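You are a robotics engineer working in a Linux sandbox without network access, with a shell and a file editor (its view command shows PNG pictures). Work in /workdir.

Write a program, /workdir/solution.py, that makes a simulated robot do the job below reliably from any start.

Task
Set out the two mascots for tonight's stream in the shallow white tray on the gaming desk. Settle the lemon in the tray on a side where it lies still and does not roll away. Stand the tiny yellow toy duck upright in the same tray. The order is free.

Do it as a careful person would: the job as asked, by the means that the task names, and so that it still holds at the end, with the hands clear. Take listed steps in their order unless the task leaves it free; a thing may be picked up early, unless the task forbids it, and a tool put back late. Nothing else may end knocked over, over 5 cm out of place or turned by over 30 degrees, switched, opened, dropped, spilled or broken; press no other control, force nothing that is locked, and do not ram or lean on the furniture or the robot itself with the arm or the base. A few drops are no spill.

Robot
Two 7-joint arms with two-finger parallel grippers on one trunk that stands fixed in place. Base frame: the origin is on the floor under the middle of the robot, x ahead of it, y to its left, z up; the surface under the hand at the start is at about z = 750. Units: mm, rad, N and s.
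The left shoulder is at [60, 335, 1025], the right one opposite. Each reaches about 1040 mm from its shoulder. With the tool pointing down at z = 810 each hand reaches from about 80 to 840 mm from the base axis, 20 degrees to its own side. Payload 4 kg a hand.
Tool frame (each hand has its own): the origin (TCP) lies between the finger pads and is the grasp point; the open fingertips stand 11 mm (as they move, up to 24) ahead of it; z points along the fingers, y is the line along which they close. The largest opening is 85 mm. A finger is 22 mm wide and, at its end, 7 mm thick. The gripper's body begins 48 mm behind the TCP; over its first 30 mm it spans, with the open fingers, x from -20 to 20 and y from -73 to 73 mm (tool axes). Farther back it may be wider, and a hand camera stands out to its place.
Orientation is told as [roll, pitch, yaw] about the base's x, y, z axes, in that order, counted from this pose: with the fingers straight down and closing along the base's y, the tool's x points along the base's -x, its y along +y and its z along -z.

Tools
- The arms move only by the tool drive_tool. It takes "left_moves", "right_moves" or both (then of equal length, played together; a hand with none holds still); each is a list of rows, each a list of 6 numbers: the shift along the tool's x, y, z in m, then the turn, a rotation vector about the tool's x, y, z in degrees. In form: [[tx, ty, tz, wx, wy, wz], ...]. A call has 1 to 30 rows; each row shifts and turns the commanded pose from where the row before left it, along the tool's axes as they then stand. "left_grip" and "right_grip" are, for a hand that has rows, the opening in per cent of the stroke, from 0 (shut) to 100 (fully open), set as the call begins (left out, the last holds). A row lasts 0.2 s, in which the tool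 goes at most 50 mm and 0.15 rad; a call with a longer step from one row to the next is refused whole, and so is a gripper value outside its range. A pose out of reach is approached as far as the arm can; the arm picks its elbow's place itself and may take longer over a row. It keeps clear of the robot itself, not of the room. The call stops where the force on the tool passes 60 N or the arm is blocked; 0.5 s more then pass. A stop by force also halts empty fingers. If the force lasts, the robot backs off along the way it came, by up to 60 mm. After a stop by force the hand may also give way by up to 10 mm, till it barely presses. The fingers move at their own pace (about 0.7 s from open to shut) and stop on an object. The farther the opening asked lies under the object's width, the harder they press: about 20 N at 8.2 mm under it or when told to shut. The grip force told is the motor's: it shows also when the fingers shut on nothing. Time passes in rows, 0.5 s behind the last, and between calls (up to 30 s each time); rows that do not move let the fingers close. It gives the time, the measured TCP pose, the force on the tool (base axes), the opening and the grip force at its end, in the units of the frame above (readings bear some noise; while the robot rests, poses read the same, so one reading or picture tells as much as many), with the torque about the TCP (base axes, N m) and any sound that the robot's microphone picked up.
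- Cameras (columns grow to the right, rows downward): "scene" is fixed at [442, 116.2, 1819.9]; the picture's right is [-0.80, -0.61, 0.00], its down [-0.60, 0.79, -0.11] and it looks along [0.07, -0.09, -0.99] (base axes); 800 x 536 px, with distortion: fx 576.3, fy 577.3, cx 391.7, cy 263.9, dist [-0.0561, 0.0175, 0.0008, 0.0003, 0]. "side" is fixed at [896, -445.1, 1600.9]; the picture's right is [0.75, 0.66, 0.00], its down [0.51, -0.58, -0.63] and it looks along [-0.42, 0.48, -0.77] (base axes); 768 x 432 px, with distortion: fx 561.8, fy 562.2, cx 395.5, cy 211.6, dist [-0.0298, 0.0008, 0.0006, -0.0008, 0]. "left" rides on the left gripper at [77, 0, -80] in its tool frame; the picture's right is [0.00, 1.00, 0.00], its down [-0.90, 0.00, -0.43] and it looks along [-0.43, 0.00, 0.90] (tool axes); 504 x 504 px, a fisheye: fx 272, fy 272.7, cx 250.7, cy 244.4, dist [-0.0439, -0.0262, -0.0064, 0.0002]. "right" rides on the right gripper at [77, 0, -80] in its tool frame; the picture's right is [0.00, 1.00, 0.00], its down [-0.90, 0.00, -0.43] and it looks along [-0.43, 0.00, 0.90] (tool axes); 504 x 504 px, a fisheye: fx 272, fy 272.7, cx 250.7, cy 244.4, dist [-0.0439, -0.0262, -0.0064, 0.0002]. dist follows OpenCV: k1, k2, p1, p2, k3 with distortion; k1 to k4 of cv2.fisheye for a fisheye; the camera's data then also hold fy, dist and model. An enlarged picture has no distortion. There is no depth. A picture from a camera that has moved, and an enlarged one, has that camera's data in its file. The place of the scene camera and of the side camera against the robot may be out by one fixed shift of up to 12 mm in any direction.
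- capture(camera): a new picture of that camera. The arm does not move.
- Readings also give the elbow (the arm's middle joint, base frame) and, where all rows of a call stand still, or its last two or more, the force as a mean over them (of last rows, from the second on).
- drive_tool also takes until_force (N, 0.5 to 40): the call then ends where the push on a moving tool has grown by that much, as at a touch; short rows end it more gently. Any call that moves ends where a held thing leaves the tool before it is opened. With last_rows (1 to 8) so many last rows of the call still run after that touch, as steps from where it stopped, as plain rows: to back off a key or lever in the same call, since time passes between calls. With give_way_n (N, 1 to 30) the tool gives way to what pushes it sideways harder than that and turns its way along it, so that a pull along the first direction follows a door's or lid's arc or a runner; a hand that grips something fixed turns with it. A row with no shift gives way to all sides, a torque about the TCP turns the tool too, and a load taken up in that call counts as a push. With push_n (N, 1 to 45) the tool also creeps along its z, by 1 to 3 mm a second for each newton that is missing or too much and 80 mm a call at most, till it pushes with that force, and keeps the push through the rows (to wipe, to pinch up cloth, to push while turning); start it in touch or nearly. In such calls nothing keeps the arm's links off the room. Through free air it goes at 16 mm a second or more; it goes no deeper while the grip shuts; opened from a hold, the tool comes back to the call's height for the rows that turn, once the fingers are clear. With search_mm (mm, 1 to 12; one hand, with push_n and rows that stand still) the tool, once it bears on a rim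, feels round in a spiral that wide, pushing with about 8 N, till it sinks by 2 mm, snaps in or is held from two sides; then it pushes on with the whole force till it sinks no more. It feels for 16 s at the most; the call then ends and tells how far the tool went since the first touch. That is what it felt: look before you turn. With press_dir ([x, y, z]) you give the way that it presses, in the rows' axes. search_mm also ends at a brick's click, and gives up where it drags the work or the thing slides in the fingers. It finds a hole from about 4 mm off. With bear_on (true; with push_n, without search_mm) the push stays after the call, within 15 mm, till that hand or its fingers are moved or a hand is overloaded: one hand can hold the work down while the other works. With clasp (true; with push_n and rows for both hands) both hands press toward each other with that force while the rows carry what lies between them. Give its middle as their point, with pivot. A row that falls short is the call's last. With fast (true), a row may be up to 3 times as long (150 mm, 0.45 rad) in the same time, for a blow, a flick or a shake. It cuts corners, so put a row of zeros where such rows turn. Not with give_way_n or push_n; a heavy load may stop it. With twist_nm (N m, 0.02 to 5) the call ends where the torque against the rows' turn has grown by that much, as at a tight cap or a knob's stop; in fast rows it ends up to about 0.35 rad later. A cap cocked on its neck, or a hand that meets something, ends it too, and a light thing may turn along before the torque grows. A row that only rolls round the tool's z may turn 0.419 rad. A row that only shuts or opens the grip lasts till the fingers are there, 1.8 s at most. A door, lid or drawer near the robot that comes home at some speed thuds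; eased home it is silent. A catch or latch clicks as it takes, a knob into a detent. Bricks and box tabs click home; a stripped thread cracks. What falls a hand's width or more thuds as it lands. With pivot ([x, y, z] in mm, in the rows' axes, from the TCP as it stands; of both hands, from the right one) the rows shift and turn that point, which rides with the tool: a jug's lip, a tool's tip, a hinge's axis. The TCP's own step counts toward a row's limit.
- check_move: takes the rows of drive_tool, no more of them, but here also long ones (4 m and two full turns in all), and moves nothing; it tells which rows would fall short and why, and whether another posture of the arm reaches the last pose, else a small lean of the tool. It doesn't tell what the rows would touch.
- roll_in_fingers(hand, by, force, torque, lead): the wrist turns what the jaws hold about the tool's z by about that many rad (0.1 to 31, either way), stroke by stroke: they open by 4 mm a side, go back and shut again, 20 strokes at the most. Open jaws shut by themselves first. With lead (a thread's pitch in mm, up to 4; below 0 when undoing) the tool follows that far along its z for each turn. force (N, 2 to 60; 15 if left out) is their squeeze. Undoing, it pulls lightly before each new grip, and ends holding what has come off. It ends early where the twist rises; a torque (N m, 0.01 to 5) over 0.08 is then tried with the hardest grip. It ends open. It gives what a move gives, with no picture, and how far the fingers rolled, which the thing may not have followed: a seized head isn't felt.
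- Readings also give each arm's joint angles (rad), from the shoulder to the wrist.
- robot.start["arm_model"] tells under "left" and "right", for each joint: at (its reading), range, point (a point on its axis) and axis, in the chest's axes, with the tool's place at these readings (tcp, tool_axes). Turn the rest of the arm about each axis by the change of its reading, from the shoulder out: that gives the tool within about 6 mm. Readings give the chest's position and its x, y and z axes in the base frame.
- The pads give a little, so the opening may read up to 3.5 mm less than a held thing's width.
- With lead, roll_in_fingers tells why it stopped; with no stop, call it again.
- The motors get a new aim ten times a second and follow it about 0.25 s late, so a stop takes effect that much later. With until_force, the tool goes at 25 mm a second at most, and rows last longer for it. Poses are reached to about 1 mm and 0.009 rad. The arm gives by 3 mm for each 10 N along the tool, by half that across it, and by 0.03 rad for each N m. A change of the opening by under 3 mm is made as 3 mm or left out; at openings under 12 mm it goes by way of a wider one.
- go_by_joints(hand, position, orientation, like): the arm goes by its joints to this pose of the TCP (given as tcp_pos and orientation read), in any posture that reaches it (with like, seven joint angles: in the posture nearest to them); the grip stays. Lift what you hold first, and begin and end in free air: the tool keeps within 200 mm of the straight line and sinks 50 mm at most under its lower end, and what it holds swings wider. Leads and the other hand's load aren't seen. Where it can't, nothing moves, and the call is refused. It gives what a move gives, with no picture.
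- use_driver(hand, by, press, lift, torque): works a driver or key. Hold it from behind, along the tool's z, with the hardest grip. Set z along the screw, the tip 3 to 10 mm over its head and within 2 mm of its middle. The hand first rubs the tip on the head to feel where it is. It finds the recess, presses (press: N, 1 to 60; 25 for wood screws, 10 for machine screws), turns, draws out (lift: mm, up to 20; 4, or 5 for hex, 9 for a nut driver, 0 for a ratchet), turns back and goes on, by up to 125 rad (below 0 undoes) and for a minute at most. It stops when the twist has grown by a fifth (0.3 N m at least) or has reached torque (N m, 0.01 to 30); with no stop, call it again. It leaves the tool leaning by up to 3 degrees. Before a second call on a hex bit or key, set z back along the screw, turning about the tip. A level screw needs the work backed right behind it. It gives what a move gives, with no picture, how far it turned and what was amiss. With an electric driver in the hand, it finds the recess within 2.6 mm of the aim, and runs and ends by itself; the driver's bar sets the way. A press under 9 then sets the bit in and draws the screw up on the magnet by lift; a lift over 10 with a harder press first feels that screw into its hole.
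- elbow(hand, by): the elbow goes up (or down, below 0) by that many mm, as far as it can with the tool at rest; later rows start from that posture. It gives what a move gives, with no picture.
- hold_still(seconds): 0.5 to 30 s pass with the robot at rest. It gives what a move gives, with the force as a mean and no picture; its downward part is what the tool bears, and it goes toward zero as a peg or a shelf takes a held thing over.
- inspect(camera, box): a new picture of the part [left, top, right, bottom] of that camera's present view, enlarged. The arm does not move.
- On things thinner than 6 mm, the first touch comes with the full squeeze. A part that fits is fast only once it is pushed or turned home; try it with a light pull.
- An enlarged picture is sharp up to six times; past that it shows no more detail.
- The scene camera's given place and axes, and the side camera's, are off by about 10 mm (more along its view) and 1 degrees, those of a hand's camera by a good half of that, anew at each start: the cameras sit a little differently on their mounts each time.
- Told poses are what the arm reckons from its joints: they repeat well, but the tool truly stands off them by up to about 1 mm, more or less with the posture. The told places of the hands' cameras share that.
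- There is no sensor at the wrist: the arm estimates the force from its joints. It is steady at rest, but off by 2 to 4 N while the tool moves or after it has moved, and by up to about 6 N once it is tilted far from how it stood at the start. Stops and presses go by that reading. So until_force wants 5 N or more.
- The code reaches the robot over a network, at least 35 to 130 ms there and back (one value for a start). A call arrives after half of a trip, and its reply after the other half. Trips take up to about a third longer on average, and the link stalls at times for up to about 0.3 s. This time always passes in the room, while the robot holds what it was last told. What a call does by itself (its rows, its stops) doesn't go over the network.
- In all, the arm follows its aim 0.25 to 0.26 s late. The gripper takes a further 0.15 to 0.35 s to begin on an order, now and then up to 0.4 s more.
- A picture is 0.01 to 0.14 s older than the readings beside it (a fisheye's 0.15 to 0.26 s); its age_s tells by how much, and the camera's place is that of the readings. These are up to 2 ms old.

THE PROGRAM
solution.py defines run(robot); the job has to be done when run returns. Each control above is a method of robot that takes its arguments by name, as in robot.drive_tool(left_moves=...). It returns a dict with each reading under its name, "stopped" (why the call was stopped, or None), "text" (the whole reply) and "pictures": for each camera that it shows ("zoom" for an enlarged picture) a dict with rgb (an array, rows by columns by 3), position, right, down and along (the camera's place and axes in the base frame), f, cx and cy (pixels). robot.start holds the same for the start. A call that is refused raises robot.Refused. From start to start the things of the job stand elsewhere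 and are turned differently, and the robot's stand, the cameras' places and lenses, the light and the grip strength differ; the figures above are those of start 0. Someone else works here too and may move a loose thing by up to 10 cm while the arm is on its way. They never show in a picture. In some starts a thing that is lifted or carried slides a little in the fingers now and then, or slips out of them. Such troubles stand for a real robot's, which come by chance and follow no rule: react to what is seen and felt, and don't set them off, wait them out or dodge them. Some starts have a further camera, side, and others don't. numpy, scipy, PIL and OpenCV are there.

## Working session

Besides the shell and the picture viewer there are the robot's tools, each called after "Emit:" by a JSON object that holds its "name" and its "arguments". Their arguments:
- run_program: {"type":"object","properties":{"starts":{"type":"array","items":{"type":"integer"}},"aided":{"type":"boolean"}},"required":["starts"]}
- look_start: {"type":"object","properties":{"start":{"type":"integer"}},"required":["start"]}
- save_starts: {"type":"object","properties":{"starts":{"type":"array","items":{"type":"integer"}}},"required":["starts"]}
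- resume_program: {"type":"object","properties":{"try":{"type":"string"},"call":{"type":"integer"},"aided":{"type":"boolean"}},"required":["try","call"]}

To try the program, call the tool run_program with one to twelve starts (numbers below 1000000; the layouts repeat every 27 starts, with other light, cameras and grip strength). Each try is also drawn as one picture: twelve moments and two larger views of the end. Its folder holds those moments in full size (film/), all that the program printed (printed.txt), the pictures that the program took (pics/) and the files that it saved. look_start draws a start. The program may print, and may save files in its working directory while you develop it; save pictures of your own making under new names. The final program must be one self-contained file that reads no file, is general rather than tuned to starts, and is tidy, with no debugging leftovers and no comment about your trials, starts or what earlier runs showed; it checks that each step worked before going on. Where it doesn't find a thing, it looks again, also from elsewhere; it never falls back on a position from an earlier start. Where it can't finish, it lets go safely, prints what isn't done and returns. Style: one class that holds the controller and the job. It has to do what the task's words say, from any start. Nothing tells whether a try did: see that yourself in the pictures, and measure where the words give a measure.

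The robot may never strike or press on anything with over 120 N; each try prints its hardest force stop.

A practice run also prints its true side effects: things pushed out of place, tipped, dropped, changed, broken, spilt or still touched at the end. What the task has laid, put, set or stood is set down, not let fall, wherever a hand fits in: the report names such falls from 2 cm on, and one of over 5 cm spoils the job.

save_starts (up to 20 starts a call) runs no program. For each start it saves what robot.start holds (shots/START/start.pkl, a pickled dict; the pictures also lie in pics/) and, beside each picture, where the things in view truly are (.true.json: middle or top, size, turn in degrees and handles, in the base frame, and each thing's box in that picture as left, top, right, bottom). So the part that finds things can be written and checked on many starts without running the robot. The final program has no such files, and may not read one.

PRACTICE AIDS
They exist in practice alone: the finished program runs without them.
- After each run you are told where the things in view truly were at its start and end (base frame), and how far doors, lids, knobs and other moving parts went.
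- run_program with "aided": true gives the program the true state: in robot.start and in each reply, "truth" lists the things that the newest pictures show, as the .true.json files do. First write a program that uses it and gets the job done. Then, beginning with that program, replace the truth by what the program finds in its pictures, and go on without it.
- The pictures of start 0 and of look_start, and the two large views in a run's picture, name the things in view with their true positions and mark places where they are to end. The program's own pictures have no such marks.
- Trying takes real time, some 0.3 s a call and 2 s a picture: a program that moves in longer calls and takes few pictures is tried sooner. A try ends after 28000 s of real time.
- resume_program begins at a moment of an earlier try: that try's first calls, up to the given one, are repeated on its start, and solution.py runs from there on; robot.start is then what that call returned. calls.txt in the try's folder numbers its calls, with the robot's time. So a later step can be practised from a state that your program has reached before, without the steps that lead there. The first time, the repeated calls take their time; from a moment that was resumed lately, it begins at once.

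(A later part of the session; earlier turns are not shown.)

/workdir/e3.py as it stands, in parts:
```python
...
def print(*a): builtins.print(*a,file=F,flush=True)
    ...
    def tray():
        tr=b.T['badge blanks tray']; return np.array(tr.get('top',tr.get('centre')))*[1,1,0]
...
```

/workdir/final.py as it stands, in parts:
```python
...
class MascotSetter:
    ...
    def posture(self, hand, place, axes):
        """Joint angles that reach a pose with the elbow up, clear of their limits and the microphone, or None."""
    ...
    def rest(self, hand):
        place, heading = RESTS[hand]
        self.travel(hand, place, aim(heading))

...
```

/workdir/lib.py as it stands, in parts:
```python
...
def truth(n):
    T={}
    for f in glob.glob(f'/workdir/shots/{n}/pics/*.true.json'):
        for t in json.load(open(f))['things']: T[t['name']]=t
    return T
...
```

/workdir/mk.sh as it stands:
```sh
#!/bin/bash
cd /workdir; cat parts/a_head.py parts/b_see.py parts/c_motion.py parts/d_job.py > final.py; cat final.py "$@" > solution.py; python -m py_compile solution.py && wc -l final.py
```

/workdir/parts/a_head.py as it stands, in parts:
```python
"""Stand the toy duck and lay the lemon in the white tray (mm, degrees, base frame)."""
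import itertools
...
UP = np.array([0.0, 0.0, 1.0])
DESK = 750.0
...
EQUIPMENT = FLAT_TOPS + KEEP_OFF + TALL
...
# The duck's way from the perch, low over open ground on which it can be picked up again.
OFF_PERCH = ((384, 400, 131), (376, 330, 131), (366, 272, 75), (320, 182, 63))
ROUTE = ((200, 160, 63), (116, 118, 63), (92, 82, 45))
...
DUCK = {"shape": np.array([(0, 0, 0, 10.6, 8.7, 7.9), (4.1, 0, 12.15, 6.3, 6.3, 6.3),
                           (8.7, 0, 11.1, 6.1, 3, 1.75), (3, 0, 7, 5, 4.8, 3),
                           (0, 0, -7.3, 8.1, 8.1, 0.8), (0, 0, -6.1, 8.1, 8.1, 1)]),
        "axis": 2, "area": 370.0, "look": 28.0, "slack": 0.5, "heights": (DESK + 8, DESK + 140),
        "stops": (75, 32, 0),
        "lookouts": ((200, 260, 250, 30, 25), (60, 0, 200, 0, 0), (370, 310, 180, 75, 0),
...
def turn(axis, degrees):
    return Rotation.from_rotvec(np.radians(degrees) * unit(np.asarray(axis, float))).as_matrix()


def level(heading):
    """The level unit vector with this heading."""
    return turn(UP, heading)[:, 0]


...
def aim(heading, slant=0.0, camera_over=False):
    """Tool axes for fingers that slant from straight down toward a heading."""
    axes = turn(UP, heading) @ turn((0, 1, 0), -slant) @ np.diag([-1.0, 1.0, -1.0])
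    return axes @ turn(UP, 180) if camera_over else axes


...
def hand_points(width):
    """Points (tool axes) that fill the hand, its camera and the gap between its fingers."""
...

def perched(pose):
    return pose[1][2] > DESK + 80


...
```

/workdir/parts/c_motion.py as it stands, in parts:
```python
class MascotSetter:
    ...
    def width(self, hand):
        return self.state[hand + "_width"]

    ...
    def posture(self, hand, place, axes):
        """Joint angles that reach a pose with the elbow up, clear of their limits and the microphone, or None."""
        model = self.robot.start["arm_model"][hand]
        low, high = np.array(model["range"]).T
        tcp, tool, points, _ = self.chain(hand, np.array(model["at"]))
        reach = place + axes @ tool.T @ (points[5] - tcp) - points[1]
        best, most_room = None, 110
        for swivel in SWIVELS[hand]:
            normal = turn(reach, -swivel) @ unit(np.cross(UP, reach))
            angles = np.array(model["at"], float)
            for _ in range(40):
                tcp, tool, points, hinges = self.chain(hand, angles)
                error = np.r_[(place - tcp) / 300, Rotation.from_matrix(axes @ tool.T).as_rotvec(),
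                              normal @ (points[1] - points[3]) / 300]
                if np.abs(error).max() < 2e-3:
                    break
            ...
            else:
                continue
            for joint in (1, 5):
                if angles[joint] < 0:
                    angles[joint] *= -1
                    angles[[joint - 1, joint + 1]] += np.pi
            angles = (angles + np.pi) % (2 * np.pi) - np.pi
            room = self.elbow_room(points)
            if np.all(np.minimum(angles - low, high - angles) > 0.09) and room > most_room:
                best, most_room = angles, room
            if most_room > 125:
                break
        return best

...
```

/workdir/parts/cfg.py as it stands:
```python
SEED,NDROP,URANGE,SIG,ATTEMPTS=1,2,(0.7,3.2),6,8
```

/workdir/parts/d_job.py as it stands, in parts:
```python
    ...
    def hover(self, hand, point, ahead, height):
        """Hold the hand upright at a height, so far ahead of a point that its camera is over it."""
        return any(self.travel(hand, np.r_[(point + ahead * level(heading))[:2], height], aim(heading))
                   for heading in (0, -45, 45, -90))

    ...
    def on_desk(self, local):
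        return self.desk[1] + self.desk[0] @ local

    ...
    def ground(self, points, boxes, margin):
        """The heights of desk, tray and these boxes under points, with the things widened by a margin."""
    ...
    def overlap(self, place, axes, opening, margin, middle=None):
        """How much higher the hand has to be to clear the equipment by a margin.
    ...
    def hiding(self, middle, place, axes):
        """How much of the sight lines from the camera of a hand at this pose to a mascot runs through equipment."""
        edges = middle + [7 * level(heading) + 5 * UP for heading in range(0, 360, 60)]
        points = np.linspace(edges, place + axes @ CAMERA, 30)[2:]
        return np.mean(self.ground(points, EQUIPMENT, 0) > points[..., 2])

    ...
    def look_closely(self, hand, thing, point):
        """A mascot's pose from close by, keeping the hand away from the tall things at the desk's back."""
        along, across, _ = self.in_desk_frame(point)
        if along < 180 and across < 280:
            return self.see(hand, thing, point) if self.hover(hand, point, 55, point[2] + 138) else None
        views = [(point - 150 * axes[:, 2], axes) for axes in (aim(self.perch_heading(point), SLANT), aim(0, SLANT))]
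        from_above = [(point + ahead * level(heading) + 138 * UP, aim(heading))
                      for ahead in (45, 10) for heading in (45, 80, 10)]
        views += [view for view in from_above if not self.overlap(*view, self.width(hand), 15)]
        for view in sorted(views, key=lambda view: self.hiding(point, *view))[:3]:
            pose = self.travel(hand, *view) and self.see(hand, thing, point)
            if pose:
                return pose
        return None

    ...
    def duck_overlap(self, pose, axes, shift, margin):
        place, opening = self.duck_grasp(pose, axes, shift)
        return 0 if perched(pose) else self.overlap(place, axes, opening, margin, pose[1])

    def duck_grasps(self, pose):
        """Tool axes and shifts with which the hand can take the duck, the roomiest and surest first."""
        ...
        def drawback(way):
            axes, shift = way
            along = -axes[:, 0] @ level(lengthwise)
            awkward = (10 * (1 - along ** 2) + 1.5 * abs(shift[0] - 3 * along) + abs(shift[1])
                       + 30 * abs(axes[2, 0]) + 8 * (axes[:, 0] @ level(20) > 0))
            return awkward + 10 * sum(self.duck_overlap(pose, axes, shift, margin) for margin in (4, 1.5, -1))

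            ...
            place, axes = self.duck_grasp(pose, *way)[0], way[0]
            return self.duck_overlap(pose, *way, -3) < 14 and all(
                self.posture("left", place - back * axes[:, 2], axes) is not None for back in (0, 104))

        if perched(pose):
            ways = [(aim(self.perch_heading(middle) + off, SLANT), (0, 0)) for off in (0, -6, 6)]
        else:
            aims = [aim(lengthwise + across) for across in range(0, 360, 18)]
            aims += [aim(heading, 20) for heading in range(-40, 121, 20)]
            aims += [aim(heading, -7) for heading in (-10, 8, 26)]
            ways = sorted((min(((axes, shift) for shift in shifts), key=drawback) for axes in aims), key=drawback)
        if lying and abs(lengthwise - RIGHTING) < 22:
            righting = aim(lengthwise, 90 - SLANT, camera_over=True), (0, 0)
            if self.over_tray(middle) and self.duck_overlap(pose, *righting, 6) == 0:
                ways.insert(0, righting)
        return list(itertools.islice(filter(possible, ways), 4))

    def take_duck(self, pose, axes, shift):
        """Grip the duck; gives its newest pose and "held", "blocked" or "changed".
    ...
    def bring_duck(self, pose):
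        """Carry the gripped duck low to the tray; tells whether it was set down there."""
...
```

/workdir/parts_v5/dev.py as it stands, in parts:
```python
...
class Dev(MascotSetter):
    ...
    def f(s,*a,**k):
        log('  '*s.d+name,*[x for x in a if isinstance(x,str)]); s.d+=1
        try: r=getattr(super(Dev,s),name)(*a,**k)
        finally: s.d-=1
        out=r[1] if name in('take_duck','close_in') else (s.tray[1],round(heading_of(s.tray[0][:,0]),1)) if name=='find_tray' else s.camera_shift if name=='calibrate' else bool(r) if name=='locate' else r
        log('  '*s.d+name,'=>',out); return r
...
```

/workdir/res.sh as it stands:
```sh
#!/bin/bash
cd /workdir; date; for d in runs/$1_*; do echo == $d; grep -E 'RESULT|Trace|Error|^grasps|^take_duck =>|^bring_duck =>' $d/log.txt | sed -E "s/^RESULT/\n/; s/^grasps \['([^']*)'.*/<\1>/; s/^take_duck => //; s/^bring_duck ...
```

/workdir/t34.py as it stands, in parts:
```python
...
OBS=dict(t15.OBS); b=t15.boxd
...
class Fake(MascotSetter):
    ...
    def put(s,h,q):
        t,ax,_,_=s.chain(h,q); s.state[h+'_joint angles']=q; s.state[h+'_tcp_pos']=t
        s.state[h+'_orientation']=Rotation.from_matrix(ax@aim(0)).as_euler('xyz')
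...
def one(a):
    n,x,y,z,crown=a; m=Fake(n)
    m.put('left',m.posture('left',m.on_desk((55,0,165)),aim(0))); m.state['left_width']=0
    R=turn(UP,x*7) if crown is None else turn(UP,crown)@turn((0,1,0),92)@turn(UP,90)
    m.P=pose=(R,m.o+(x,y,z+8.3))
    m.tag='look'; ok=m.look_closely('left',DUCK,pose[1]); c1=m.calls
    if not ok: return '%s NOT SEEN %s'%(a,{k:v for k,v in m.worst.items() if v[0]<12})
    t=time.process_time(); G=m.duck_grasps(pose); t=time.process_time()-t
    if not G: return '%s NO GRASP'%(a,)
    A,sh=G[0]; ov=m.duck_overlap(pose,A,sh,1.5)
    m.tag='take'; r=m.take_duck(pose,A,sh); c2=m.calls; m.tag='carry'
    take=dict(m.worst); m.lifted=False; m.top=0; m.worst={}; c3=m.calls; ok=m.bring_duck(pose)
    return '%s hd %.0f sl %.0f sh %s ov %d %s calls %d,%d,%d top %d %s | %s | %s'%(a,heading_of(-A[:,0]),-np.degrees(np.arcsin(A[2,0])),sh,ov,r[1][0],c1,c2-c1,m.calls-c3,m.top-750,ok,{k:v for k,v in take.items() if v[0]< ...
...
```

```bash
cd /workdir
python - <<'E'
def sub(f,a,b,n=1):
    s=open(f).read(); assert s.count(a)==n,(f,a,s.count(a)); open(f,'w').write(s.replace(a,b))
A,C,D='parts/a_head.py','parts/c_motion.py','parts/d_job.py'
sub(A,"(376, 330, 131), (366, 272, 75)","(378, 338, 131), (368, 280, 75)")
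sub(D,"[aim(heading, 20) for heading in range(-40, 121, 20)]","[aim(heading, 20) for heading in range(-100, 121, 20)]")
sub(D,"""                       + 30 * abs(axes[2, 0]) + 8 * (axes[:, 0] @ level(20) > 0))""",
"""                       + 30 * abs(axes[2, 0]) + 8 * (axes[:, 0] @ level(20) > 0) + 2 * along * lying)""")
sub(C,'''        """Joint angles that reach a pose with the elbow up, clear of their limits and the microphone, or None."""
''','''        """Joint angles that reach a pose with the elbow up, clear of their limits and the microphone, or None.

        Angles for which the wrist would have to turn all round come last.
        """
''')
sub(C,'''        best, most_room = None, 110
''','''        best, best_merit = None, 0
''')
sub(C,'''            if np.all(np.minimum(angles - low, high - angles) > 0.09) and room > most_room:
                best, most_room = angles, room
            if most_room > 125:
                break
''','''            merit = min(room, 125) - 10 * (abs(angles[6] - self.state[hand + "_joint angles"][6]) > 4.5)
            if np.all(np.minimum(angles - low, high - angles) > 0.09) and room > 110 and merit > best_merit:
                best, best_merit = angles, merit
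            if best_merit == 125:
                break
''')
E
./mk.sh parts/dev.py
cat > t35.py <<'E'
from t34 import *
m=Fake(2)
R=np.array(OFF_PERCH+ROUTE[:1],float)
for h in (28,34,44,50):
    A=aim(h,35); out=[]
    for i in range(1,4):
        for u in np.linspace(0,1,6)[:-1]:
            p=m.on_desk(R[i]+u*(R[i+1]-R[i])); H=p+hand_points(18)@A.T-m.o
            out.append(min((round(f(H).min()),k[:2]) for k,f in OBS.items()))
    print(h,' '.join('%d%s'%o for o in out))
E
python t35.py
cat > t36.py <<'E'
import sys
from t34 import *
def cell(a):
    n,x,y=a; m=Fake(n); s=''
    for c in (20,140,260):
        pose=(turn(UP,c)@turn((0,1,0),92)@turn(UP,90),m.o+(x,y,758.3))
        if m.ground(pose[1]+pose[0]@[[0,4,0,0],[0,0,8,-8],[-8,18,0,0]][0:3] @np.eye(4)[:,:1].ravel(),EQUIPMENT,7)>760: s+='#'; continue
        G=m.duck_grasps(pose); s+='-' if not G else '+' if min(m.duck_overlap(pose,*g,-1) for g in G)<=5 else 'o'
    return s
if __name__=='__main__':
    X=range(435,320,-22); Y=(357,335,310,285,260,240,224)
    with Pool(2) as p:
      for n in eval(sys.argv[1]):
        print(n,Fake(n).o); r=iter(p.map(cell,[(n,x,y) for x in X for y in Y]))
        print('   ',*['%3d'%y for y in Y])
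        for x in X: print(x,*[next(r) for y in Y])
E
time python t36.py "[1,22,26]"
```

```text
1029 final.py
28 17pe 21pe 28pe 35li 33li 23mi 18mi 27la 19la 16la 14la 14la 14la 14la 14la
34 17pe 20pe 28pe 29li 26li 22mi 19mi 28la 19la 16la 14la 14la 14la 14la 14la
44 17pe 19pe 27pe 23li 16li 14li 23mi 30la 19la 16la 14la 14la 14la 14la 14la
50 18pe 18pe 25li 18li 12li 7li 17li 26li 19la 16la 14la 14la 14la 14la 14la
1 [ 390. -110.    0.]
    357 335 310 285 260 240 224
435 --- +-+ +++ +++ +++ -oo ##-
413 --- +++ +++ ++- +oo +++ ##-
391 --# +++ +++ +++ +++ +++ ooo
369 o-# +++ +++ +++ +++ +++ +o+
347 --# +++ +++ +++ +++ +++ +++
325 #-- #-- #-- oo# +++ +++ +++
22 [ 340. -160.    0.]
    357 335 310 285 260 240 224
435 --- +++ +++ +++ +++ -oo ##-
413 -+- +++ +++ +++ +oo +++ ##-
391 +-# +++ +++ +++ +++ +++ ooo
369 o-# +++ +++ +++ +++ +++ +o+
347 --# +++ +++ +++ +++ +++ +++
325 #-- #++ #oo oo# +++ +++ +++
26 [ 390. -210.    0.]
    357 335 310 285 260 240 224
435 --- --- +++ +++ --- --- ##-
413 --- +-+ +++ o+- -o- --- ##-
391 --# +-+ +++ +++ +++ ++- ---
369 --# +o+ +++ +++ +++ ++o ---
347 --# -++ +-+ +++ +++ +++ ---
325 #-- #-- #-- oo# +++ +++ -o-
real	9m26.249s
user	17m6.667s
sys	0m0.277s
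```

```bash
cd /workdir && sed -i 's/(368, 280, 75), (320, 182, 63))/(364, 284, 76), (306, 184, 63))/' parts/a_head.py && ./mk.sh parts/dev.py && python t35.py && cat > t37.py <<'E'
# normal path on all layouts, offline: perch -> tray, detours and clearances
from t34 import *
from lib import truth
def one(n):
    m=Fake(n); T=truth(n); m.put('left',m.posture('left',m.on_desk((55,0,165)),aim(0))); m.state['left_width']=40
    R=turn(UP,T['toy duck']['yaw']-90); m.P=pose=(R,np.array(T['toy duck']['centre'])-R@(2.2,0,5))
    B=[]; wb=m.would_brush
    def f(*a): r=wb(*a); B.append(int(r)); return r
    m.would_brush=f
    m.tag='look'; ok=m.look_closely('left',DUCK,pose[1]+(8,-8,0)); c1=m.calls
    G=m.duck_grasps(pose); m.tag='take'; r=m.take_duck(pose,*G[0]); c2=m.calls; m.tag='carry'; ok=m.bring_duck(pose)
    m.hover('left',m.tray[1],55,DESK+168); m.rest('left')
    return '%d %s %s calls %d %d %d brush %s %s'%(n,r[1],ok,c1,c2-c1,m.calls-c2,sum(B),' '.join('%s %d%s'%(k,v[0],v[1][0]) for k,v in m.worst.items() if v[0]<22))
if __name__=='__main__':
    with Pool(2) as p: print(*p.map(one,range(27)),sep='\n')
E
python t37.py
```

```text
1029 final.py
28 17pe 21pe 26pe 34mi 31mi 22mi 16mi 27mi 19la 16la 14la 14la 14la 14la 14la
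34 17pe 19pe 26pe 33li 30li 21mi 17mi 29mi 19la 16la 14la 14la 14la 14la 14la
44 17pe 18pe 25pe 26li 20li 19li 20mi 27mi 19la 16la 14la 14la 14la 14la 14la
50 18pe 17pe 25pe 22li 17li 12li 20mi 26mi 20la 16la 14la 14la 14la 14la 14la
0 held True calls 2 8 19 brush 0 mixer 16c laptop 13c perch 0t
1 held True calls 2 8 19 brush 0 speaker 17c mixer 17c laptop 13c perch 0t
2 held True calls 2 8 19 brush 0 speaker 21c mixer 16c laptop 13c perch 0t
3 held True calls 2 8 19 brush 0 mixer 16c laptop 13c perch 0t
4 held True calls 2 8 20 brush 0 mixer 17c laptop 13c perch 0t
5 held True calls 2 8 19 brush 0 mixer 17c laptop 13c perch 0t
6 held True calls 2 8 19 brush 0 cable 20t lid 21c mixer 17c laptop 13c perch 0t
7 held True calls 2 8 19 brush 0 mixer 16c laptop 13c perch 0t
8 held True calls 2 8 19 brush 0 mixer 16c laptop 13c perch 0t
9 held True calls 2 8 20 brush 0 mixer 16c laptop 13c perch 0t
10 held True calls 2 8 19 brush 0 lid 21c mixer 17c laptop 13c perch 0t
11 held True calls 2 8 19 brush 0 mixer 16c laptop 13c perch 0t
12 held True calls 2 8 19 brush 0 mixer 16c laptop 13c perch 0t
13 held True calls 2 8 19 brush 0 mixer 16c laptop 13c perch 0t
14 held True calls 2 8 19 brush 0 mixer 16c laptop 13c perch 0t
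15 held True calls 2 8 19 brush 0 mixer 16c laptop 13c perch 0t
16 held True calls 2 8 20 brush 0 speaker 18c mixer 16c laptop 13c perch 0t
17 held True calls 2 8 19 brush 0 mixer 16c laptop 13c perch 0t
18 held True calls 2 8 20 brush 0 mixer 17c laptop 13c perch 0t
19 held True calls 2 8 19 brush 0 mixer 17c laptop 13c perch 0t
20 held True calls 2 8 19 brush 0 mixer 16c laptop 13c perch 0t
21 held True calls 2 8 19 brush 0 mixer 16c laptop 13c perch 0t
22 held True calls 2 8 19 brush 0 mixer 16c laptop 13c perch 0t
23 held True calls 2 8 19 brush 0 cable 20t lid 21c mixer 17c laptop 13c perch 0t
24 held True calls 2 8 20 brush 0 mixer 16c laptop 13c perch 0t
25 held True calls 2 8 19 brush 0 mixer 16c laptop 13c perch 0t
26 held True calls 2 8 20 brush 0 mixer 16c laptop 13c perch 0t
```

```bash
cd /workdir && python - <<'E'
def sub(f,a,b,n=1):
    s=open(f).read(); assert s.count(a)==n,(f,a,s.count(a)); open(f,'w').write(s.replace(a,b))
A,C,D='parts/a_head.py','parts/c_motion.py','parts/d_job.py'
sub(A,"""def perched(pose):
    return pose[1][2] > DESK + 80""","""def perched(middle):
    return middle[2] > DESK + 80""")
s=open(D).read().replace("perched(pose)","perched(pose[1])"); open(D,'w').write(s)
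sub(D,"""        if perched(pose[1]):
            ways""","""        if perched(middle):
            ways""")
sub(D,'''        from_above = [(point + ahead * level(heading) + 138 * UP, aim(heading))
                      for ahead in (45, 10) for heading in (45, 80, 10)]
        views += [view for view in from_above if not self.overlap(*view, self.width(hand), 15)]
        for view in sorted(views, key=lambda view: self.hiding(point, *view))[:3]:
''','''        if not perched(point):
            from_above = [(point + ahead * level(heading) + 138 * UP, aim(heading))
                          for ahead in (45, 10) for heading in (45, 80, 10)]
            views += [view for view in from_above
                      if not self.overlap(*view, self.width(hand), 15) and self.posture(hand, *view) is not None]
            views.sort(key=lambda view: self.hiding(point, *view))
        for view in views[:4]:
''')
E
echo "SEED,NDROP,URANGE,SIG,ATTEMPTS=2,2,(0.9,3.6),5,8" > parts/cfg.py; ./mk.sh parts/dev.py parts/cfg.py parts/hook3.py; awk 'length>120{print FILENAME": "FNR": "length}' parts/[a-d]_*.py; python t34.py "[(2,332,294,750,98),(1,399,230,750,-109),(13,365,335,750,0)]"
```

```text
1032 final.py
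(2, 332, 294, 750, 98) hd 8 sl -7 sh (8, 5) ov 5 h calls 2,9,13 top 120 True | {} | {}
(1, 399, 230, 750, -109) hd -60 sl 20 sh (-8, -5) ov 16 h calls 2,14,15 top 173 True | {'lid': (16, 'take')} | {'lid': 11}
(13, 365, 335, 750, 0) hd 72 sl -0 sh (0, 5) ov 0 h calls 2,10,13 top 120 True | {} | {}
```

Emit:
{"name": "run_program", "arguments": {"starts": [58,59,60,61,62], "aided": true}}

```text
start 58: the program ran to its end; ended at 323 s after 264 calls; force stops 0; side effects: none; picture: runs/030_start58/film.png
truly, at the start (base frame, mm): lemon middle [351.0, -408.0, 778.0], turned 164.0 degrees; badge blanks tray top [390.0, -210.0, 753.0], turned -90.0 degrees; toy duck middle [751.0, 251.0, 862.0], turned -3.0 degrees; headphone level knob middle [644.0, 101.0, 808.0], turned to 40.0 degrees (shut 0.0, open 270.0); monitor mono key middle [585.0, 94.0, 790.0], slid to -0.0 (shut 0.0, open 3.0); monitor volume knob middle [604.0, 162.0, 803.0], turned to 90.0 degrees (shut 0.0, open 270.0); desk microphone middle [478.0, 305.0, 947.0], turned -28.0 degrees; stream pad intro key middle [452.0, 74.0, 772.0], slid to -0.0 (shut 0.0, open 3.0); stream pad desk key middle [450.0, 48.0, 772.0], slid to -0.0 (shut 0.0, open 3.0); stream pad live key middle [454.0, 100.0, 772.0], slid to -0.0 (shut 0.0, open 3.0); stream pad booth key middle [448.0, 21.0, 772.0], slid to -0.0 (shut 0.0, open 3.0); stream pad break key middle [446.0, -5.0, 772.0], slid to -0.0 (shut 0.0, open 3.0); stream pad clip key middle [426.0, 76.0, 772.0], slid to -0.0 (shut 0.0, open 3.0); stream pad cam one key middle [424.0, 49.0, 772.0], slid to -0.0 (shut 0.0, open 3.0); stream pad mute key middle [428.0, 102.0, 772.0], slid to -0.0 (shut 0.0, open 3.0); midi keyboard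 c three key middle [562.0, -420.0, 777.0], turned to -0.0 degrees (shut 0.0, open 4.0)
truly, at the end (base frame, mm): lemon middle [351.0, -408.0, 778.0], turned 164.0 degrees; badge blanks tray top [390.0, -210.0, 753.0], turned -90.0 degrees; toy duck middle [440.0, -216.0, 766.0], turned 39.0 degrees; desk microphone middle [478.0, 305.0, 947.0], turned -28.0 degrees; smoked glass jar middle [408.0, 180.0, 800.0], turned -90.0 degrees; stream pad live key middle [454.0, 100.0, 772.0], slid to -0.0 (shut 0.0, open 3.0); stream pad mute key middle [428.0, 102.0, 772.0], slid to -0.0 (shut 0.0, open 3.0); stream pad intro key middle [452.0, 74.0, 772.0], slid to -0.0 (shut 0.0, open 3.0); stream pad clip key middle [426.0, 76.0, 772.0], slid to -0.0 (shut 0.0, open 3.0); stream pad desk key middle [450.0, 48.0, 772.0], slid to -0.0 (shut 0.0, open 3.0); stream pad cam one key middle [424.0, 49.0, 772.0], slid to -0.0 (shut 0.0, open 3.0); stream pad booth key middle [448.0, 21.0, 772.0], slid to -0.0 (shut 0.0, open 3.0); stream pad cam two key middle [422.0, 23.0, 772.0], slid to -0.0 (shut 0.0, open 3.0); midi keyboard d three key middle [557.0, -441.0, 777.0], turned to -0.0 degrees (shut 0.0, open 4.0); monitor mono key middle [585.0, 94.0, 790.0], slid to -0.0 (shut 0.0, open 3.0); midi keyboard e three key middle [562.0, -461.0, 777.0], turned to -0.0 degrees (shut 0.0, open 4.0)
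truly, parts that move: headphone level knob turns from 0 (shut) to 270 (open) degrees: 40 at the start, 40 to 40 on the way, 40 at the end; monitor mono key slides from 0 (shut) to 3 (open) mm: -0 at the start, -0 to -0 on the way, -0 at the end; monitor volume knob turns from 0 (shut) to 270 (open) degrees: 90 at the start, 90 to 90 on the way, 90 at the end; stream pad intro key slides from 0 (shut) to 3 (open) mm: -0 at the start, -0 to -0 on the way, -0 at the end; stream pad desk key slides from 0 (shut) to 3 (open) mm: -0 at the start, -0 to -0 on the way, -0 at the end; stream pad live key slides from 0 (shut) to 3 (open) mm: -0 at the start, -0 to -0 on the way, -0 at the end; stream pad booth key slides from 0 (shut) to 3 (open) mm: -0 at the start, -0 to -0 on the way, -0 at the end; stream pad break key slides from 0 (shut) to 3 (open) mm: -0 at the start, -0 to -0 on the way, -0 at the end

start 59: the program ran to its end; ended at 267 s after 217 calls; force stops 0; side effects: none; picture: runs/030_start59/film.png
truly, at the start (base frame, mm): lemon middle [374.0, -269.0, 778.0], turned 76.0 degrees; badge blanks tray top [340.0, -110.0, 753.0], turned -90.0 degrees; toy duck middle [713.0, 342.0, 862.0], turned -114.0 degrees; desk microphone middle [428.0, 405.0, 947.0], turned -28.0 degrees; monitor volume knob middle [554.0, 262.0, 803.0], turned to 90.0 degrees (shut 0.0, open 270.0); headphone level knob middle [594.0, 201.0, 808.0], turned to 40.0 degrees (shut 0.0, open 270.0); monitor mono key middle [535.0, 194.0, 790.0], slid to -0.0 (shut 0.0, open 3.0); input trim knob middle [576.0, 332.0, 808.0], turned to 130.0 degrees (shut 0.0, open 270.0); monitor mute key middle [517.0, 322.0, 790.0], slid to -0.0 (shut 0.0, open 3.0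); smoked glass jar middle [358.0, 280.0, 800.0], turned -90.0 degrees; monitor controller middle [575.0, 265.0, 781.0], turned -82.0 degrees; stream pad live key middle [404.0, 200.0, 772.0], slid to -0.0 (shut 0.0, open 3.0); interface gain knob middle [680.0, 280.0, 829.0], turned to 0.0 degrees (shut 0.0, open 270.0); midi keyboard c three key middle [512.0, -320.0, 777.0], turned to -0.0 degrees (shut 0.0, open 4.0); midi keyboard c sharp three key middle [533.0, -331.0, 783.0], turned to -0.0 degrees (shut 0.0, open 4.0); interface input key middle [681.0, 312.0, 833.0], slid to -0.0 (shut 0.0, open 3.0)
truly, at the end (base frame, mm): lemon middle [374.0, -269.0, 778.0], turned 76.0 degrees; badge blanks tray top [341.0, -108.0, 753.0], turned -89.0 degrees; toy duck middle [385.0, -100.0, 766.0], turned 108.0 degrees; midi keyboard d four key middle [507.0, -478.0, 777.0], turned to -0.0 degrees (shut 0.0, open 4.0); midi keyboard c four key middle [512.0, -457.0, 777.0], turned to -0.0 degrees (shut 0.0, open 4.0); midi keyboard b three key middle [512.0, -440.0, 777.0], turned to -0.0 degrees (shut 0.0, open 4.0); midi keyboard a three key middle [507.0, -419.0, 777.0], turned to -0.0 degrees (shut 0.0, open 4.0); midi keyboard c sharp four key middle [533.0, -468.0, 783.0], turned to -0.0 degrees (shut 0.0, open 4.0); midi keyboard a sharp three key middle [533.0, -429.0, 783.0], turned to -0.0 degrees (shut 0.0, open 4.0); midi keyboard g three key middle [507.0, -399.0, 777.0], turned to -0.0 degrees (shut 0.0, open 4.0); midi keyboard e four key middle [512.0, -499.0, 777.0], turned to -0.0 degrees (shut 0.0, open 4.0); midi keyboard d sharp four key middle [533.0, -488.0, 783.0], turned to -0.0 degrees (shut 0.0, open 4.0); midi keyboard g sharp three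 key middle [533.0, -409.0, 783.0], turned to -0.0 degrees (shut 0.0, open 4.0); stream pad booth key middle [398.0, 121.0, 772.0], slid to -0.0 (shut 0.0, open 3.0); midi keyboard f four key middle [512.0, -516.0, 777.0], turned to -0.0 degrees (shut 0.0, open 4.0); stream pad break key middle [396.0, 95.0, 772.0], slid to -0.0 (shut 0.0, open 3.0)
truly, parts that move: monitor volume knob turns from 0 (shut) to 270 (open) degrees: 90 at the start, 90 to 90 on the way, 90 at the end; headphone level knob turns from 0 (shut) to 270 (open) degrees: 40 at the start, 40 to 40 on the way, 40 at the end; monitor mono key slides from 0 (shut) to 3 (open) mm: -0 at the start, -0 to -0 on the way, -0 at the end; input trim knob turns from 0 (shut) to 270 (open) degrees: 130 at the start, 130 to 130 on the way, 130 at the end; monitor mute key slides from 0 (shut) to 3 (open) mm: -0 at the start, -0 to -0 on the way, -0 at the end; stream pad live key slides from 0 (shut) to 3 (open) mm: -0 at the start, -0 to -0 on the way, -0 at the end; interface gain knob turns from 0 (shut) to 270 (open) degrees: 0 at the start, 0 to 0 on the way, 0 at the end; midi keyboard c three key turns from 0 (shut) to 4 (open) degrees: -0 at the start, -0 to -0 on the way, -0 at the end

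start 60: the program ran to its end; ended at 414 s after 313 calls; force stops 0; side effects: none; picture: runs/030_start60/film.png
truly, at the start (base frame, mm): lemon middle [333.0, -362.0, 778.0], turned 51.0 degrees; badge blanks tray top [340.0, -160.0, 753.0], turned -90.0 degrees; toy duck middle [694.0, 309.0, 862.0], turned -2.0 degrees; midi keyboard c three key middle [512.0, -369.0, 777.0], turned to -0.0 degrees (shut 0.0, open 4.0); midi keyboard c sharp three key middle [533.0, -381.0, 783.0], turned to -0.0 degrees (shut 0.0, open 4.0); midi keyboard d three key middle [507.0, -390.0, 777.0], turned to -0.0 degrees (shut 0.0, open 4.0); midi keyboard d sharp three key middle [533.0, -400.0, 783.0], turned to -0.0 degrees (shut 0.0, open 4.0); midi keyboard e three key middle [512.0, -411.0, 777.0], turned to -0.0 degrees (shut 0.0, open 4.0); midi keyboard f three key middle [512.0, -428.0, 777.0], turned to -0.0 degrees (shut 0.0, open 4.0); midi keyboard tone knob middle [617.0, -382.0, 797.0], turned to 0.0 degrees (shut 0.0, open 270.0); midi keyboard f sharp three key middle [533.0, -439.0, 783.0], turned to -0.0 degrees (shut 0.0, open 4.0); midi keyboard g three key middle [507.0, -449.0, 777.0], turned to -0.0 degrees (shut 0.0, open 4.0); midi keyboard space knob middle [617.0, -416.0, 797.0], turned to 60.0 degrees (shut 0.0, open 270.0); midi keyboard g sharp three key middle [533.0, -459.0, 783.0], turned to -0.0 degrees (shut 0.0, open 4.0); midi keyboard a three key middle [507.0, -469.0, 777.0], turned to -0.0 degrees (shut 0.0, open 4.0); midi keyboard a sharp three key middle [533.0, -479.0, 783.0], turned to -0.0 degrees (shut 0.0, open 4.0)
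truly, at the end (base frame, mm): lemon middle [333.0, -362.0, 778.0], turned 51.0 degrees; badge blanks tray top [340.0, -160.0, 753.0], turned -90.0 degrees; toy duck middle [379.0, -156.0, 766.0], turned 24.0 degrees; midi keyboard g three key middle [507.0, -449.0, 777.0], turned to -0.0 degrees (shut 0.0, open 4.0); midi keyboard a three key middle [507.0, -469.0, 777.0], turned to -0.0 degrees (shut 0.0, open 4.0); monitor mono key middle [531.0, 143.0, 790.0], slid to -0.0 (shut 0.0, open 3.0); midi keyboard f three key middle [512.0, -428.0, 777.0], turned to -0.0 degrees (shut 0.0, open 4.0); midi keyboard g sharp three key middle [533.0, -459.0, 783.0], turned to -0.0 degrees (shut 0.0, open 4.0); midi keyboard f sharp three key middle [533.0, -439.0, 783.0], turned to -0.0 degrees (shut 0.0, open 4.0); midi keyboard e three key middle [512.0, -411.0, 777.0], turned to -0.0 degrees (shut 0.0, open 4.0); midi keyboard b three key middle [512.0, -490.0, 777.0], turned to -0.0 degrees (shut 0.0, open 4.0); midi keyboard a sharp three key middle [533.0, -479.0, 783.0], turned to -0.0 degrees (shut 0.0, open 4.0); midi keyboard d three key middle [507.0, -390.0, 777.0], turned to -0.0 degrees (shut 0.0, open 4.0); midi keyboard c four key middle [512.0, -507.0, 777.0], turned to -0.0 degrees (shut 0.0, open 4.0); stream pad intro key middle [402.0, 124.0, 772.0], slid to -0.0 (shut 0.0, open 3.0); stream pad desk key middle [400.0, 98.0, 772.0], slid to -0.0 (shut 0.0, open 3.0)
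truly, parts that move: midi keyboard c three key turns from 0 (shut) to 4 (open) degrees: -0 at the start, -0 to -0 on the way, -0 at the end; midi keyboard c sharp three key turns from 0 (shut) to 4 (open) degrees: -0 at the start, -0 to -0 on the way, -0 at the end; midi keyboard d three key turns from 0 (shut) to 4 (open) degrees: -0 at the start, -0 to -0 on the way, -0 at the end; midi keyboard d sharp three key turns from 0 (shut) to 4 (open) degrees: -0 at the start, -0 to -0 on the way, -0 at the end; midi keyboard e three key turns from 0 (shut) to 4 (open) degrees: -0 at the start, -0 to -0 on the way, -0 at the end; midi keyboard f three key turns from 0 (shut) to 4 (open) degrees: -0 at the start, -0 to -0 on the way, -0 at the end; midi keyboard tone knob turns from 0 (shut) to 270 (open) degrees: 0 at the start, 0 to 0 on the way, 0 at the end; midi keyboard f sharp three key turns from 0 (shut) to 4 (open) degrees: -0 at the start, -0 to -0 on the way, -0 at the end
The duck did not arrive in the fingers; looking for it again.

start 61: the program ran to its end; ended at 322 s after 257 calls; force stops 0; side effects: none; picture: runs/030_start61/film.png
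truly, at the start (base frame, mm): lemon middle [279.0, -280.0, 778.0], turned 25.0 degrees; badge blanks tray top [340.0, -110.0, 753.0], turned -90.0 degrees; toy duck middle [737.0, 301.0, 862.0], turned -61.0 degrees; desk microphone middle [428.0, 405.0, 947.0], turned -28.0 degrees; monitor volume knob middle [554.0, 262.0, 803.0], turned to 90.0 degrees (shut 0.0, open 270.0); headphone level knob middle [594.0, 201.0, 808.0], turned to 40.0 degrees (shut 0.0, open 270.0); monitor mono key middle [535.0, 194.0, 790.0], slid to -0.0 (shut 0.0, open 3.0); input trim knob middle [576.0, 332.0, 808.0], turned to 130.0 degrees (shut 0.0, open 270.0); monitor mute key middle [517.0, 322.0, 790.0], slid to -0.0 (shut 0.0, open 3.0); monitor controller middle [575.0, 265.0, 781.0], turned -82.0 degrees; interface gain knob middle [680.0, 280.0, 829.0], turned to 0.0 degrees (shut 0.0, open 270.0); smoked glass jar middle [358.0, 280.0, 800.0], turned -90.0 degrees; stream pad live key middle [404.0, 200.0, 772.0], slid to -0.0 (shut 0.0, open 3.0); stream pad intro key middle [402.0, 174.0, 772.0], slid to -0.0 (shut 0.0, open 3.0); stream pad mute key middle [378.0, 202.0, 772.0], slid to -0.0 (shut 0.0, open 3.0); stream pad desk key middle [400.0, 148.0, 772.0], slid to -0.0 (shut 0.0, open 3.0)
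truly, at the end (base frame, mm): lemon middle [279.0, -280.0, 778.0], turned 25.0 degrees; badge blanks tray top [340.0, -110.0, 753.0], turned -90.0 degrees; toy duck middle [384.0, -104.0, 766.0], turned 101.0 degrees; midi keyboard d four key middle [507.0, -478.0, 777.0], turned to -0.0 degrees (shut 0.0, open 4.0); midi keyboard c four key middle [512.0, -457.0, 777.0], turned to -0.0 degrees (shut 0.0, open 4.0); midi keyboard b three key middle [512.0, -440.0, 777.0], turned to -0.0 degrees (shut 0.0, open 4.0); midi keyboard a three key middle [507.0, -419.0, 777.0], turned to -0.0 degrees (shut 0.0, open 4.0); midi keyboard c sharp four key middle [533.0, -468.0, 783.0], turned to -0.0 degrees (shut 0.0, open 4.0); midi keyboard a sharp three key middle [533.0, -429.0, 783.0], turned to -0.0 degrees (shut 0.0, open 4.0); midi keyboard g three key middle [507.0, -399.0, 777.0], turned to -0.0 degrees (shut 0.0, open 4.0); midi keyboard e four key middle [512.0, -499.0, 777.0], turned to -0.0 degrees (shut 0.0, open 4.0); midi keyboard d sharp four key middle [533.0, -488.0, 783.0], turned to -0.0 degrees (shut 0.0, open 4.0); midi keyboard g sharp three key middle [533.0, -409.0, 783.0], turned to -0.0 degrees (shut 0.0, open 4.0); midi keyboard f four key middle [512.0, -516.0, 777.0], turned to -0.0 degrees (shut 0.0, open 4.0); stream pad booth key middle [398.0, 121.0, 772.0], slid to -0.0 (shut 0.0, open 3.0); stream pad break key middle [396.0, 95.0, 772.0], slid to -0.0 (shut 0.0, open 3.0)
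truly, parts that move: monitor volume knob turns from 0 (shut) to 270 (open) degrees: 90 at the start, 90 to 90 on the way, 90 at the end; headphone level knob turns from 0 (shut) to 270 (open) degrees: 40 at the start, 40 to 40 on the way, 40 at the end; monitor mono key slides from 0 (shut) to 3 (open) mm: -0 at the start, -0 to -0 on the way, -0 at the end; input trim knob turns from 0 (shut) to 270 (open) degrees: 130 at the start, 130 to 130 on the way, 130 at the end; monitor mute key slides from 0 (shut) to 3 (open) mm: -0 at the start, -0 to -0 on the way, -0 at the end; interface gain knob turns from 0 (shut) to 270 (open) degrees: 0 at the start, 0 to 0 on the way, 0 at the end; stream pad live key slides from 0 (shut) to 3 (open) mm: -0 at the start, -0 to -0 on the way, -0 at the end; stream pad intro key slides from 0 (shut) to 3 (open) mm: -0 at the start, -0 to -0 on the way, -0 at the end

start 62: the program ran to its end; ended at 391 s after 316 calls; force stops 0; side effects: none; picture: runs/030_start62/film.png
truly, at the start (base frame, mm): lemon middle [285.0, -349.0, 778.0], turned -177.0 degrees; badge blanks tray top [290.0, -160.0, 753.0], turned -90.0 degrees; toy duck middle [681.0, 261.0, 862.0], turned 172.0 degrees; midi keyboard d sharp three key middle [483.0, -400.0, 783.0], turned to -0.0 degrees (shut 0.0, open 4.0); midi keyboard c sharp three key middle [483.0, -381.0, 783.0], turned to -0.0 degrees (shut 0.0, open 4.0); midi keyboard space knob middle [567.0, -416.0, 797.0], turned to 60.0 degrees (shut 0.0, open 270.0); midi keyboard tone knob middle [567.0, -382.0, 797.0], turned to 0.0 degrees (shut 0.0, open 270.0); midi keyboard f sharp three key middle [483.0, -439.0, 783.0], turned to -0.0 degrees (shut 0.0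, open 4.0); midi keyboard e three key middle [462.0, -411.0, 777.0], turned to -0.0 degrees (shut 0.0, open 4.0); midi keyboard d three key middle [457.0, -390.0, 777.0], turned to -0.0 degrees (shut 0.0, open 4.0); midi keyboard g sharp three key middle [483.0, -459.0, 783.0], turned to -0.0 degrees (shut 0.0, open 4.0); midi keyboard drive knob middle [567.0, -450.0, 797.0], turned to 120.0 degrees (shut 0.0, open 270.0); midi keyboard f three key middle [462.0, -428.0, 777.0], turned to -0.0 degrees (shut 0.0, open 4.0); midi keyboard c three key middle [462.0, -369.0, 777.0], turned to -0.0 degrees (shut 0.0, open 4.0); midi keyboard g three key middle [457.0, -449.0, 777.0], turned to -0.0 degrees (shut 0.0, open 4.0); midi keyboard a sharp three key middle [483.0, -479.0, 783.0], turned to -0.0 degrees (shut 0.0, open 4.0)
truly, at the end (base frame, mm): lemon middle [285.0, -349.0, 778.0], turned -177.0 degrees; badge blanks tray top [290.0, -160.0, 753.0], turned -90.0 degrees; toy duck middle [338.0, -161.0, 766.0], turned 58.0 degrees; midi keyboard g sharp three key middle [483.0, -459.0, 783.0], turned to -0.0 degrees (shut 0.0, open 4.0); midi keyboard f sharp three key middle [483.0, -439.0, 783.0], turned to -0.0 degrees (shut 0.0, open 4.0); midi keyboard g three key middle [457.0, -449.0, 777.0], turned to -0.0 degrees (shut 0.0, open 4.0); midi keyboard a sharp three key middle [483.0, -479.0, 783.0], turned to -0.0 degrees (shut 0.0, open 4.0); midi keyboard a three key middle [457.0, -469.0, 777.0], turned to -0.0 degrees (shut 0.0, open 4.0); headphone level knob middle [544.0, 151.0, 808.0], turned to 40.0 degrees (shut 0.0, open 270.0); midi keyboard f three key middle [462.0, -428.0, 777.0], turned to -0.0 degrees (shut 0.0, open 4.0); monitor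 mono key middle [485.0, 144.0, 790.0], slid to -0.0 (shut 0.0, open 3.0); midi keyboard e three key middle [462.0, -411.0, 777.0], turned to -0.0 degrees (shut 0.0, open 4.0); midi keyboard b three key middle [462.0, -490.0, 777.0], turned to -0.0 degrees (shut 0.0, open 4.0); midi keyboard d sharp three key middle [483.0, -400.0, 783.0], turned to -0.0 degrees (shut 0.0, open 4.0); midi keyboard c four key middle [462.0, -507.0, 777.0], turned to -0.0 degrees (shut 0.0, open 4.0); midi keyboard d three key middle [457.0, -390.0, 777.0], turned to -0.0 degrees (shut 0.0, open 4.0)
truly, parts that move: midi keyboard d sharp three key turns from 0 (shut) to 4 (open) degrees: -0 at the start, -0 to -0 on the way, -0 at the end; midi keyboard c sharp three key turns from 0 (shut) to 4 (open) degrees: -0 at the start, -0 to -0 on the way, -0 at the end; midi keyboard space knob turns from 0 (shut) to 270 (open) degrees: 60 at the start, 60 to 60 on the way, 60 at the end; midi keyboard tone knob turns from 0 (shut) to 270 (open) degrees: 0 at the start, 0 to 0 on the way, 0 at the end; midi keyboard f sharp three key turns from 0 (shut) to 4 (open) degrees: -0 at the start, -0 to -0 on the way, -0 at the end; midi keyboard e three key turns from 0 (shut) to 4 (open) degrees: -0 at the start, -0 to -0 on the way, -0 at the end; midi keyboard d three key turns from 0 (shut) to 4 (open) degrees: -0 at the start, -0 to -0 on the way, -0 at the end; midi keyboard g sharp three key turns from 0 (shut) to 4 (open) degrees: -0 at the start, -0 to -0 on the way, -0 at the end
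```

```bash
cd /workdir && ./res.sh 030 | grep -v '^$'
```

```text
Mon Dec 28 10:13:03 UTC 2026
== runs/030_start58
<40 sl 35 (0,0) lift 0> held  
 drop 0 at [279. 177.7 63. ] -> last seen [252.6 170.5 26. ] tilt 96 <94 sl 0 (0,0) lift 0> held BT <57 sl 55 (0,0) lift 0> held BT  
 True calls 46 138 secs 117 [44.6 7. 13. ] tilt 0 <17 sl 0 (3,0) lift 0> held  
 drop 1 at [310.2 208.3 64.9] -> last seen [322.8 232.2 4. ] tilt 90 <60 sl 20 (8,-5) lift 0> held BT <50 sl 55 (0,0) lift 0> held BT  
 True calls 172 262 secs 107 [50.8 -5.8 13. ] tilt 0 
== runs/030_start59
<37 sl 35 (0,0) lift 0> held  
 drop 0 at [330.1 225.3 68.2] -> last seen [331.4 226.2 10. ] tilt 0 <95 sl 0 (6,0) lift 0> held BT  
 True calls 47 90 secs 55 [44.7 -3.8 13. ] tilt 0 <-49 sl 0 (-3,0) lift 0> held  
 drop 1 at [324.4 213.8 66.2] -> last seen [339.4 246.1 4. ] tilt 96 <61 sl 0 (0,0) lift 0> held BT <58 sl 55 (0,0) lift 0> held BT  
 True calls 125 216 secs 115 [46.2 8.3 13. ] tilt 0 
== runs/030_start60
<41 sl 35 (0,0) lift 0> held  
 drop 0 at [383.7 332.2 131. ] -> last seen [359.2 311.5 4. ] tilt 96 <42 sl 0 (3,0) lift 0> held BF <14 sl 0 (-8,0) lift 57> blocked <14 sl 0 (-8,0) lift 57> blocked <14 sl 0 (-8,0) lift 57> blocked <14 sl 0 (-8,0) lift 57> held BT <49 sl 55 (0,0) lift 0> held BT  
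 True calls 45 192 secs 212 [51.9 3.3 13. ] tilt 0 <-15 sl 0 (3,0) lift 0> held  
 drop 1 at [330.8 239.1 69. ] -> last seen [354.8 259.5 4. ] tilt 90 <-5 sl 0 (-3,0) lift 0> held BT <47 sl 55 (0,0) lift 0> held BT  
 True calls 226 312 secs 109 [40.9 4.2 13. ] tilt 0 
== runs/030_start61
<34 sl 35 (0,0) lift 0> held  
 drop 0 at [341.4 234.9 70.7] -> last seen [348.2 239. 10. ] tilt 0 <108 sl 0 (0,0) lift 0> held BT <56 sl 0 (-3,0) lift 0> held BT  
 True calls 46 128 secs 114 [44.9 1.9 13. ] tilt 0 <-19 sl 0 (-3,0) lift 0> held  
 drop 1 at [331.3 214.2 67.4] -> last seen [351.2 245.9 4. ] tilt 96 <90 sl 0 (-3,0) lift 0> held BT <50 sl 55 (0,0) lift 0> held BT  
 True calls 162 256 secs 117 [45.3 6.9 13. ] tilt 0 
== runs/030_start62
<34 sl 35 (0,0) lift 0> held  
 drop 0 at [369.4 326.6 120.1] -> last seen [402.7 343.8 4. ] tilt 96 <82 sl 0 (0,0) lift 0> held BT <51 sl 55 (0,0) lift 0> held BT  
 True calls 47 142 secs 122 [48.7 3. 13. ] tilt 0 <28 sl 0 (3,0) lift 0> held  
 drop 1 at [317.8 198.5 65.3] -> last seen [332.8 231.7 4. ] tilt 90 <100 sl 0 (8,5) lift 0> held BT <-6 sl 0 (-3,0) lift 0> held BT <51 sl 55 (0,0) lift 0> held BT  
 True calls 179 315 secs 161 [49.4 1.9 13. ] tilt 0 
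030_start58 sag (8, 135) mic 32@34 cable 21@19 lid 37@192 speaker 30@37 mixer 22@196 laptop -3@66 pad 19@201
030_start59 sag (10, 198) mic 20@2 cable 35@23 lid 10@138 speaker 25@38 mixer 11@145 laptop 4@68 pad 21@75
030_start60 sag (10, 295) mic 19@117 cable 8@18 lid 28@248 speaker 21@49 mixer -7@117 laptop 13@247 pad 19@252
030_start61 sag (10, 238) mic 33@2 lid 10@58 speaker 23@37 mixer 28@38 laptop 10@69 pad 20@74
030_start62 sag (7, 295) mic 27@70 lid 18@192 speaker 9@59 mixer 27@70 laptop 5@204 pad 24@215
```

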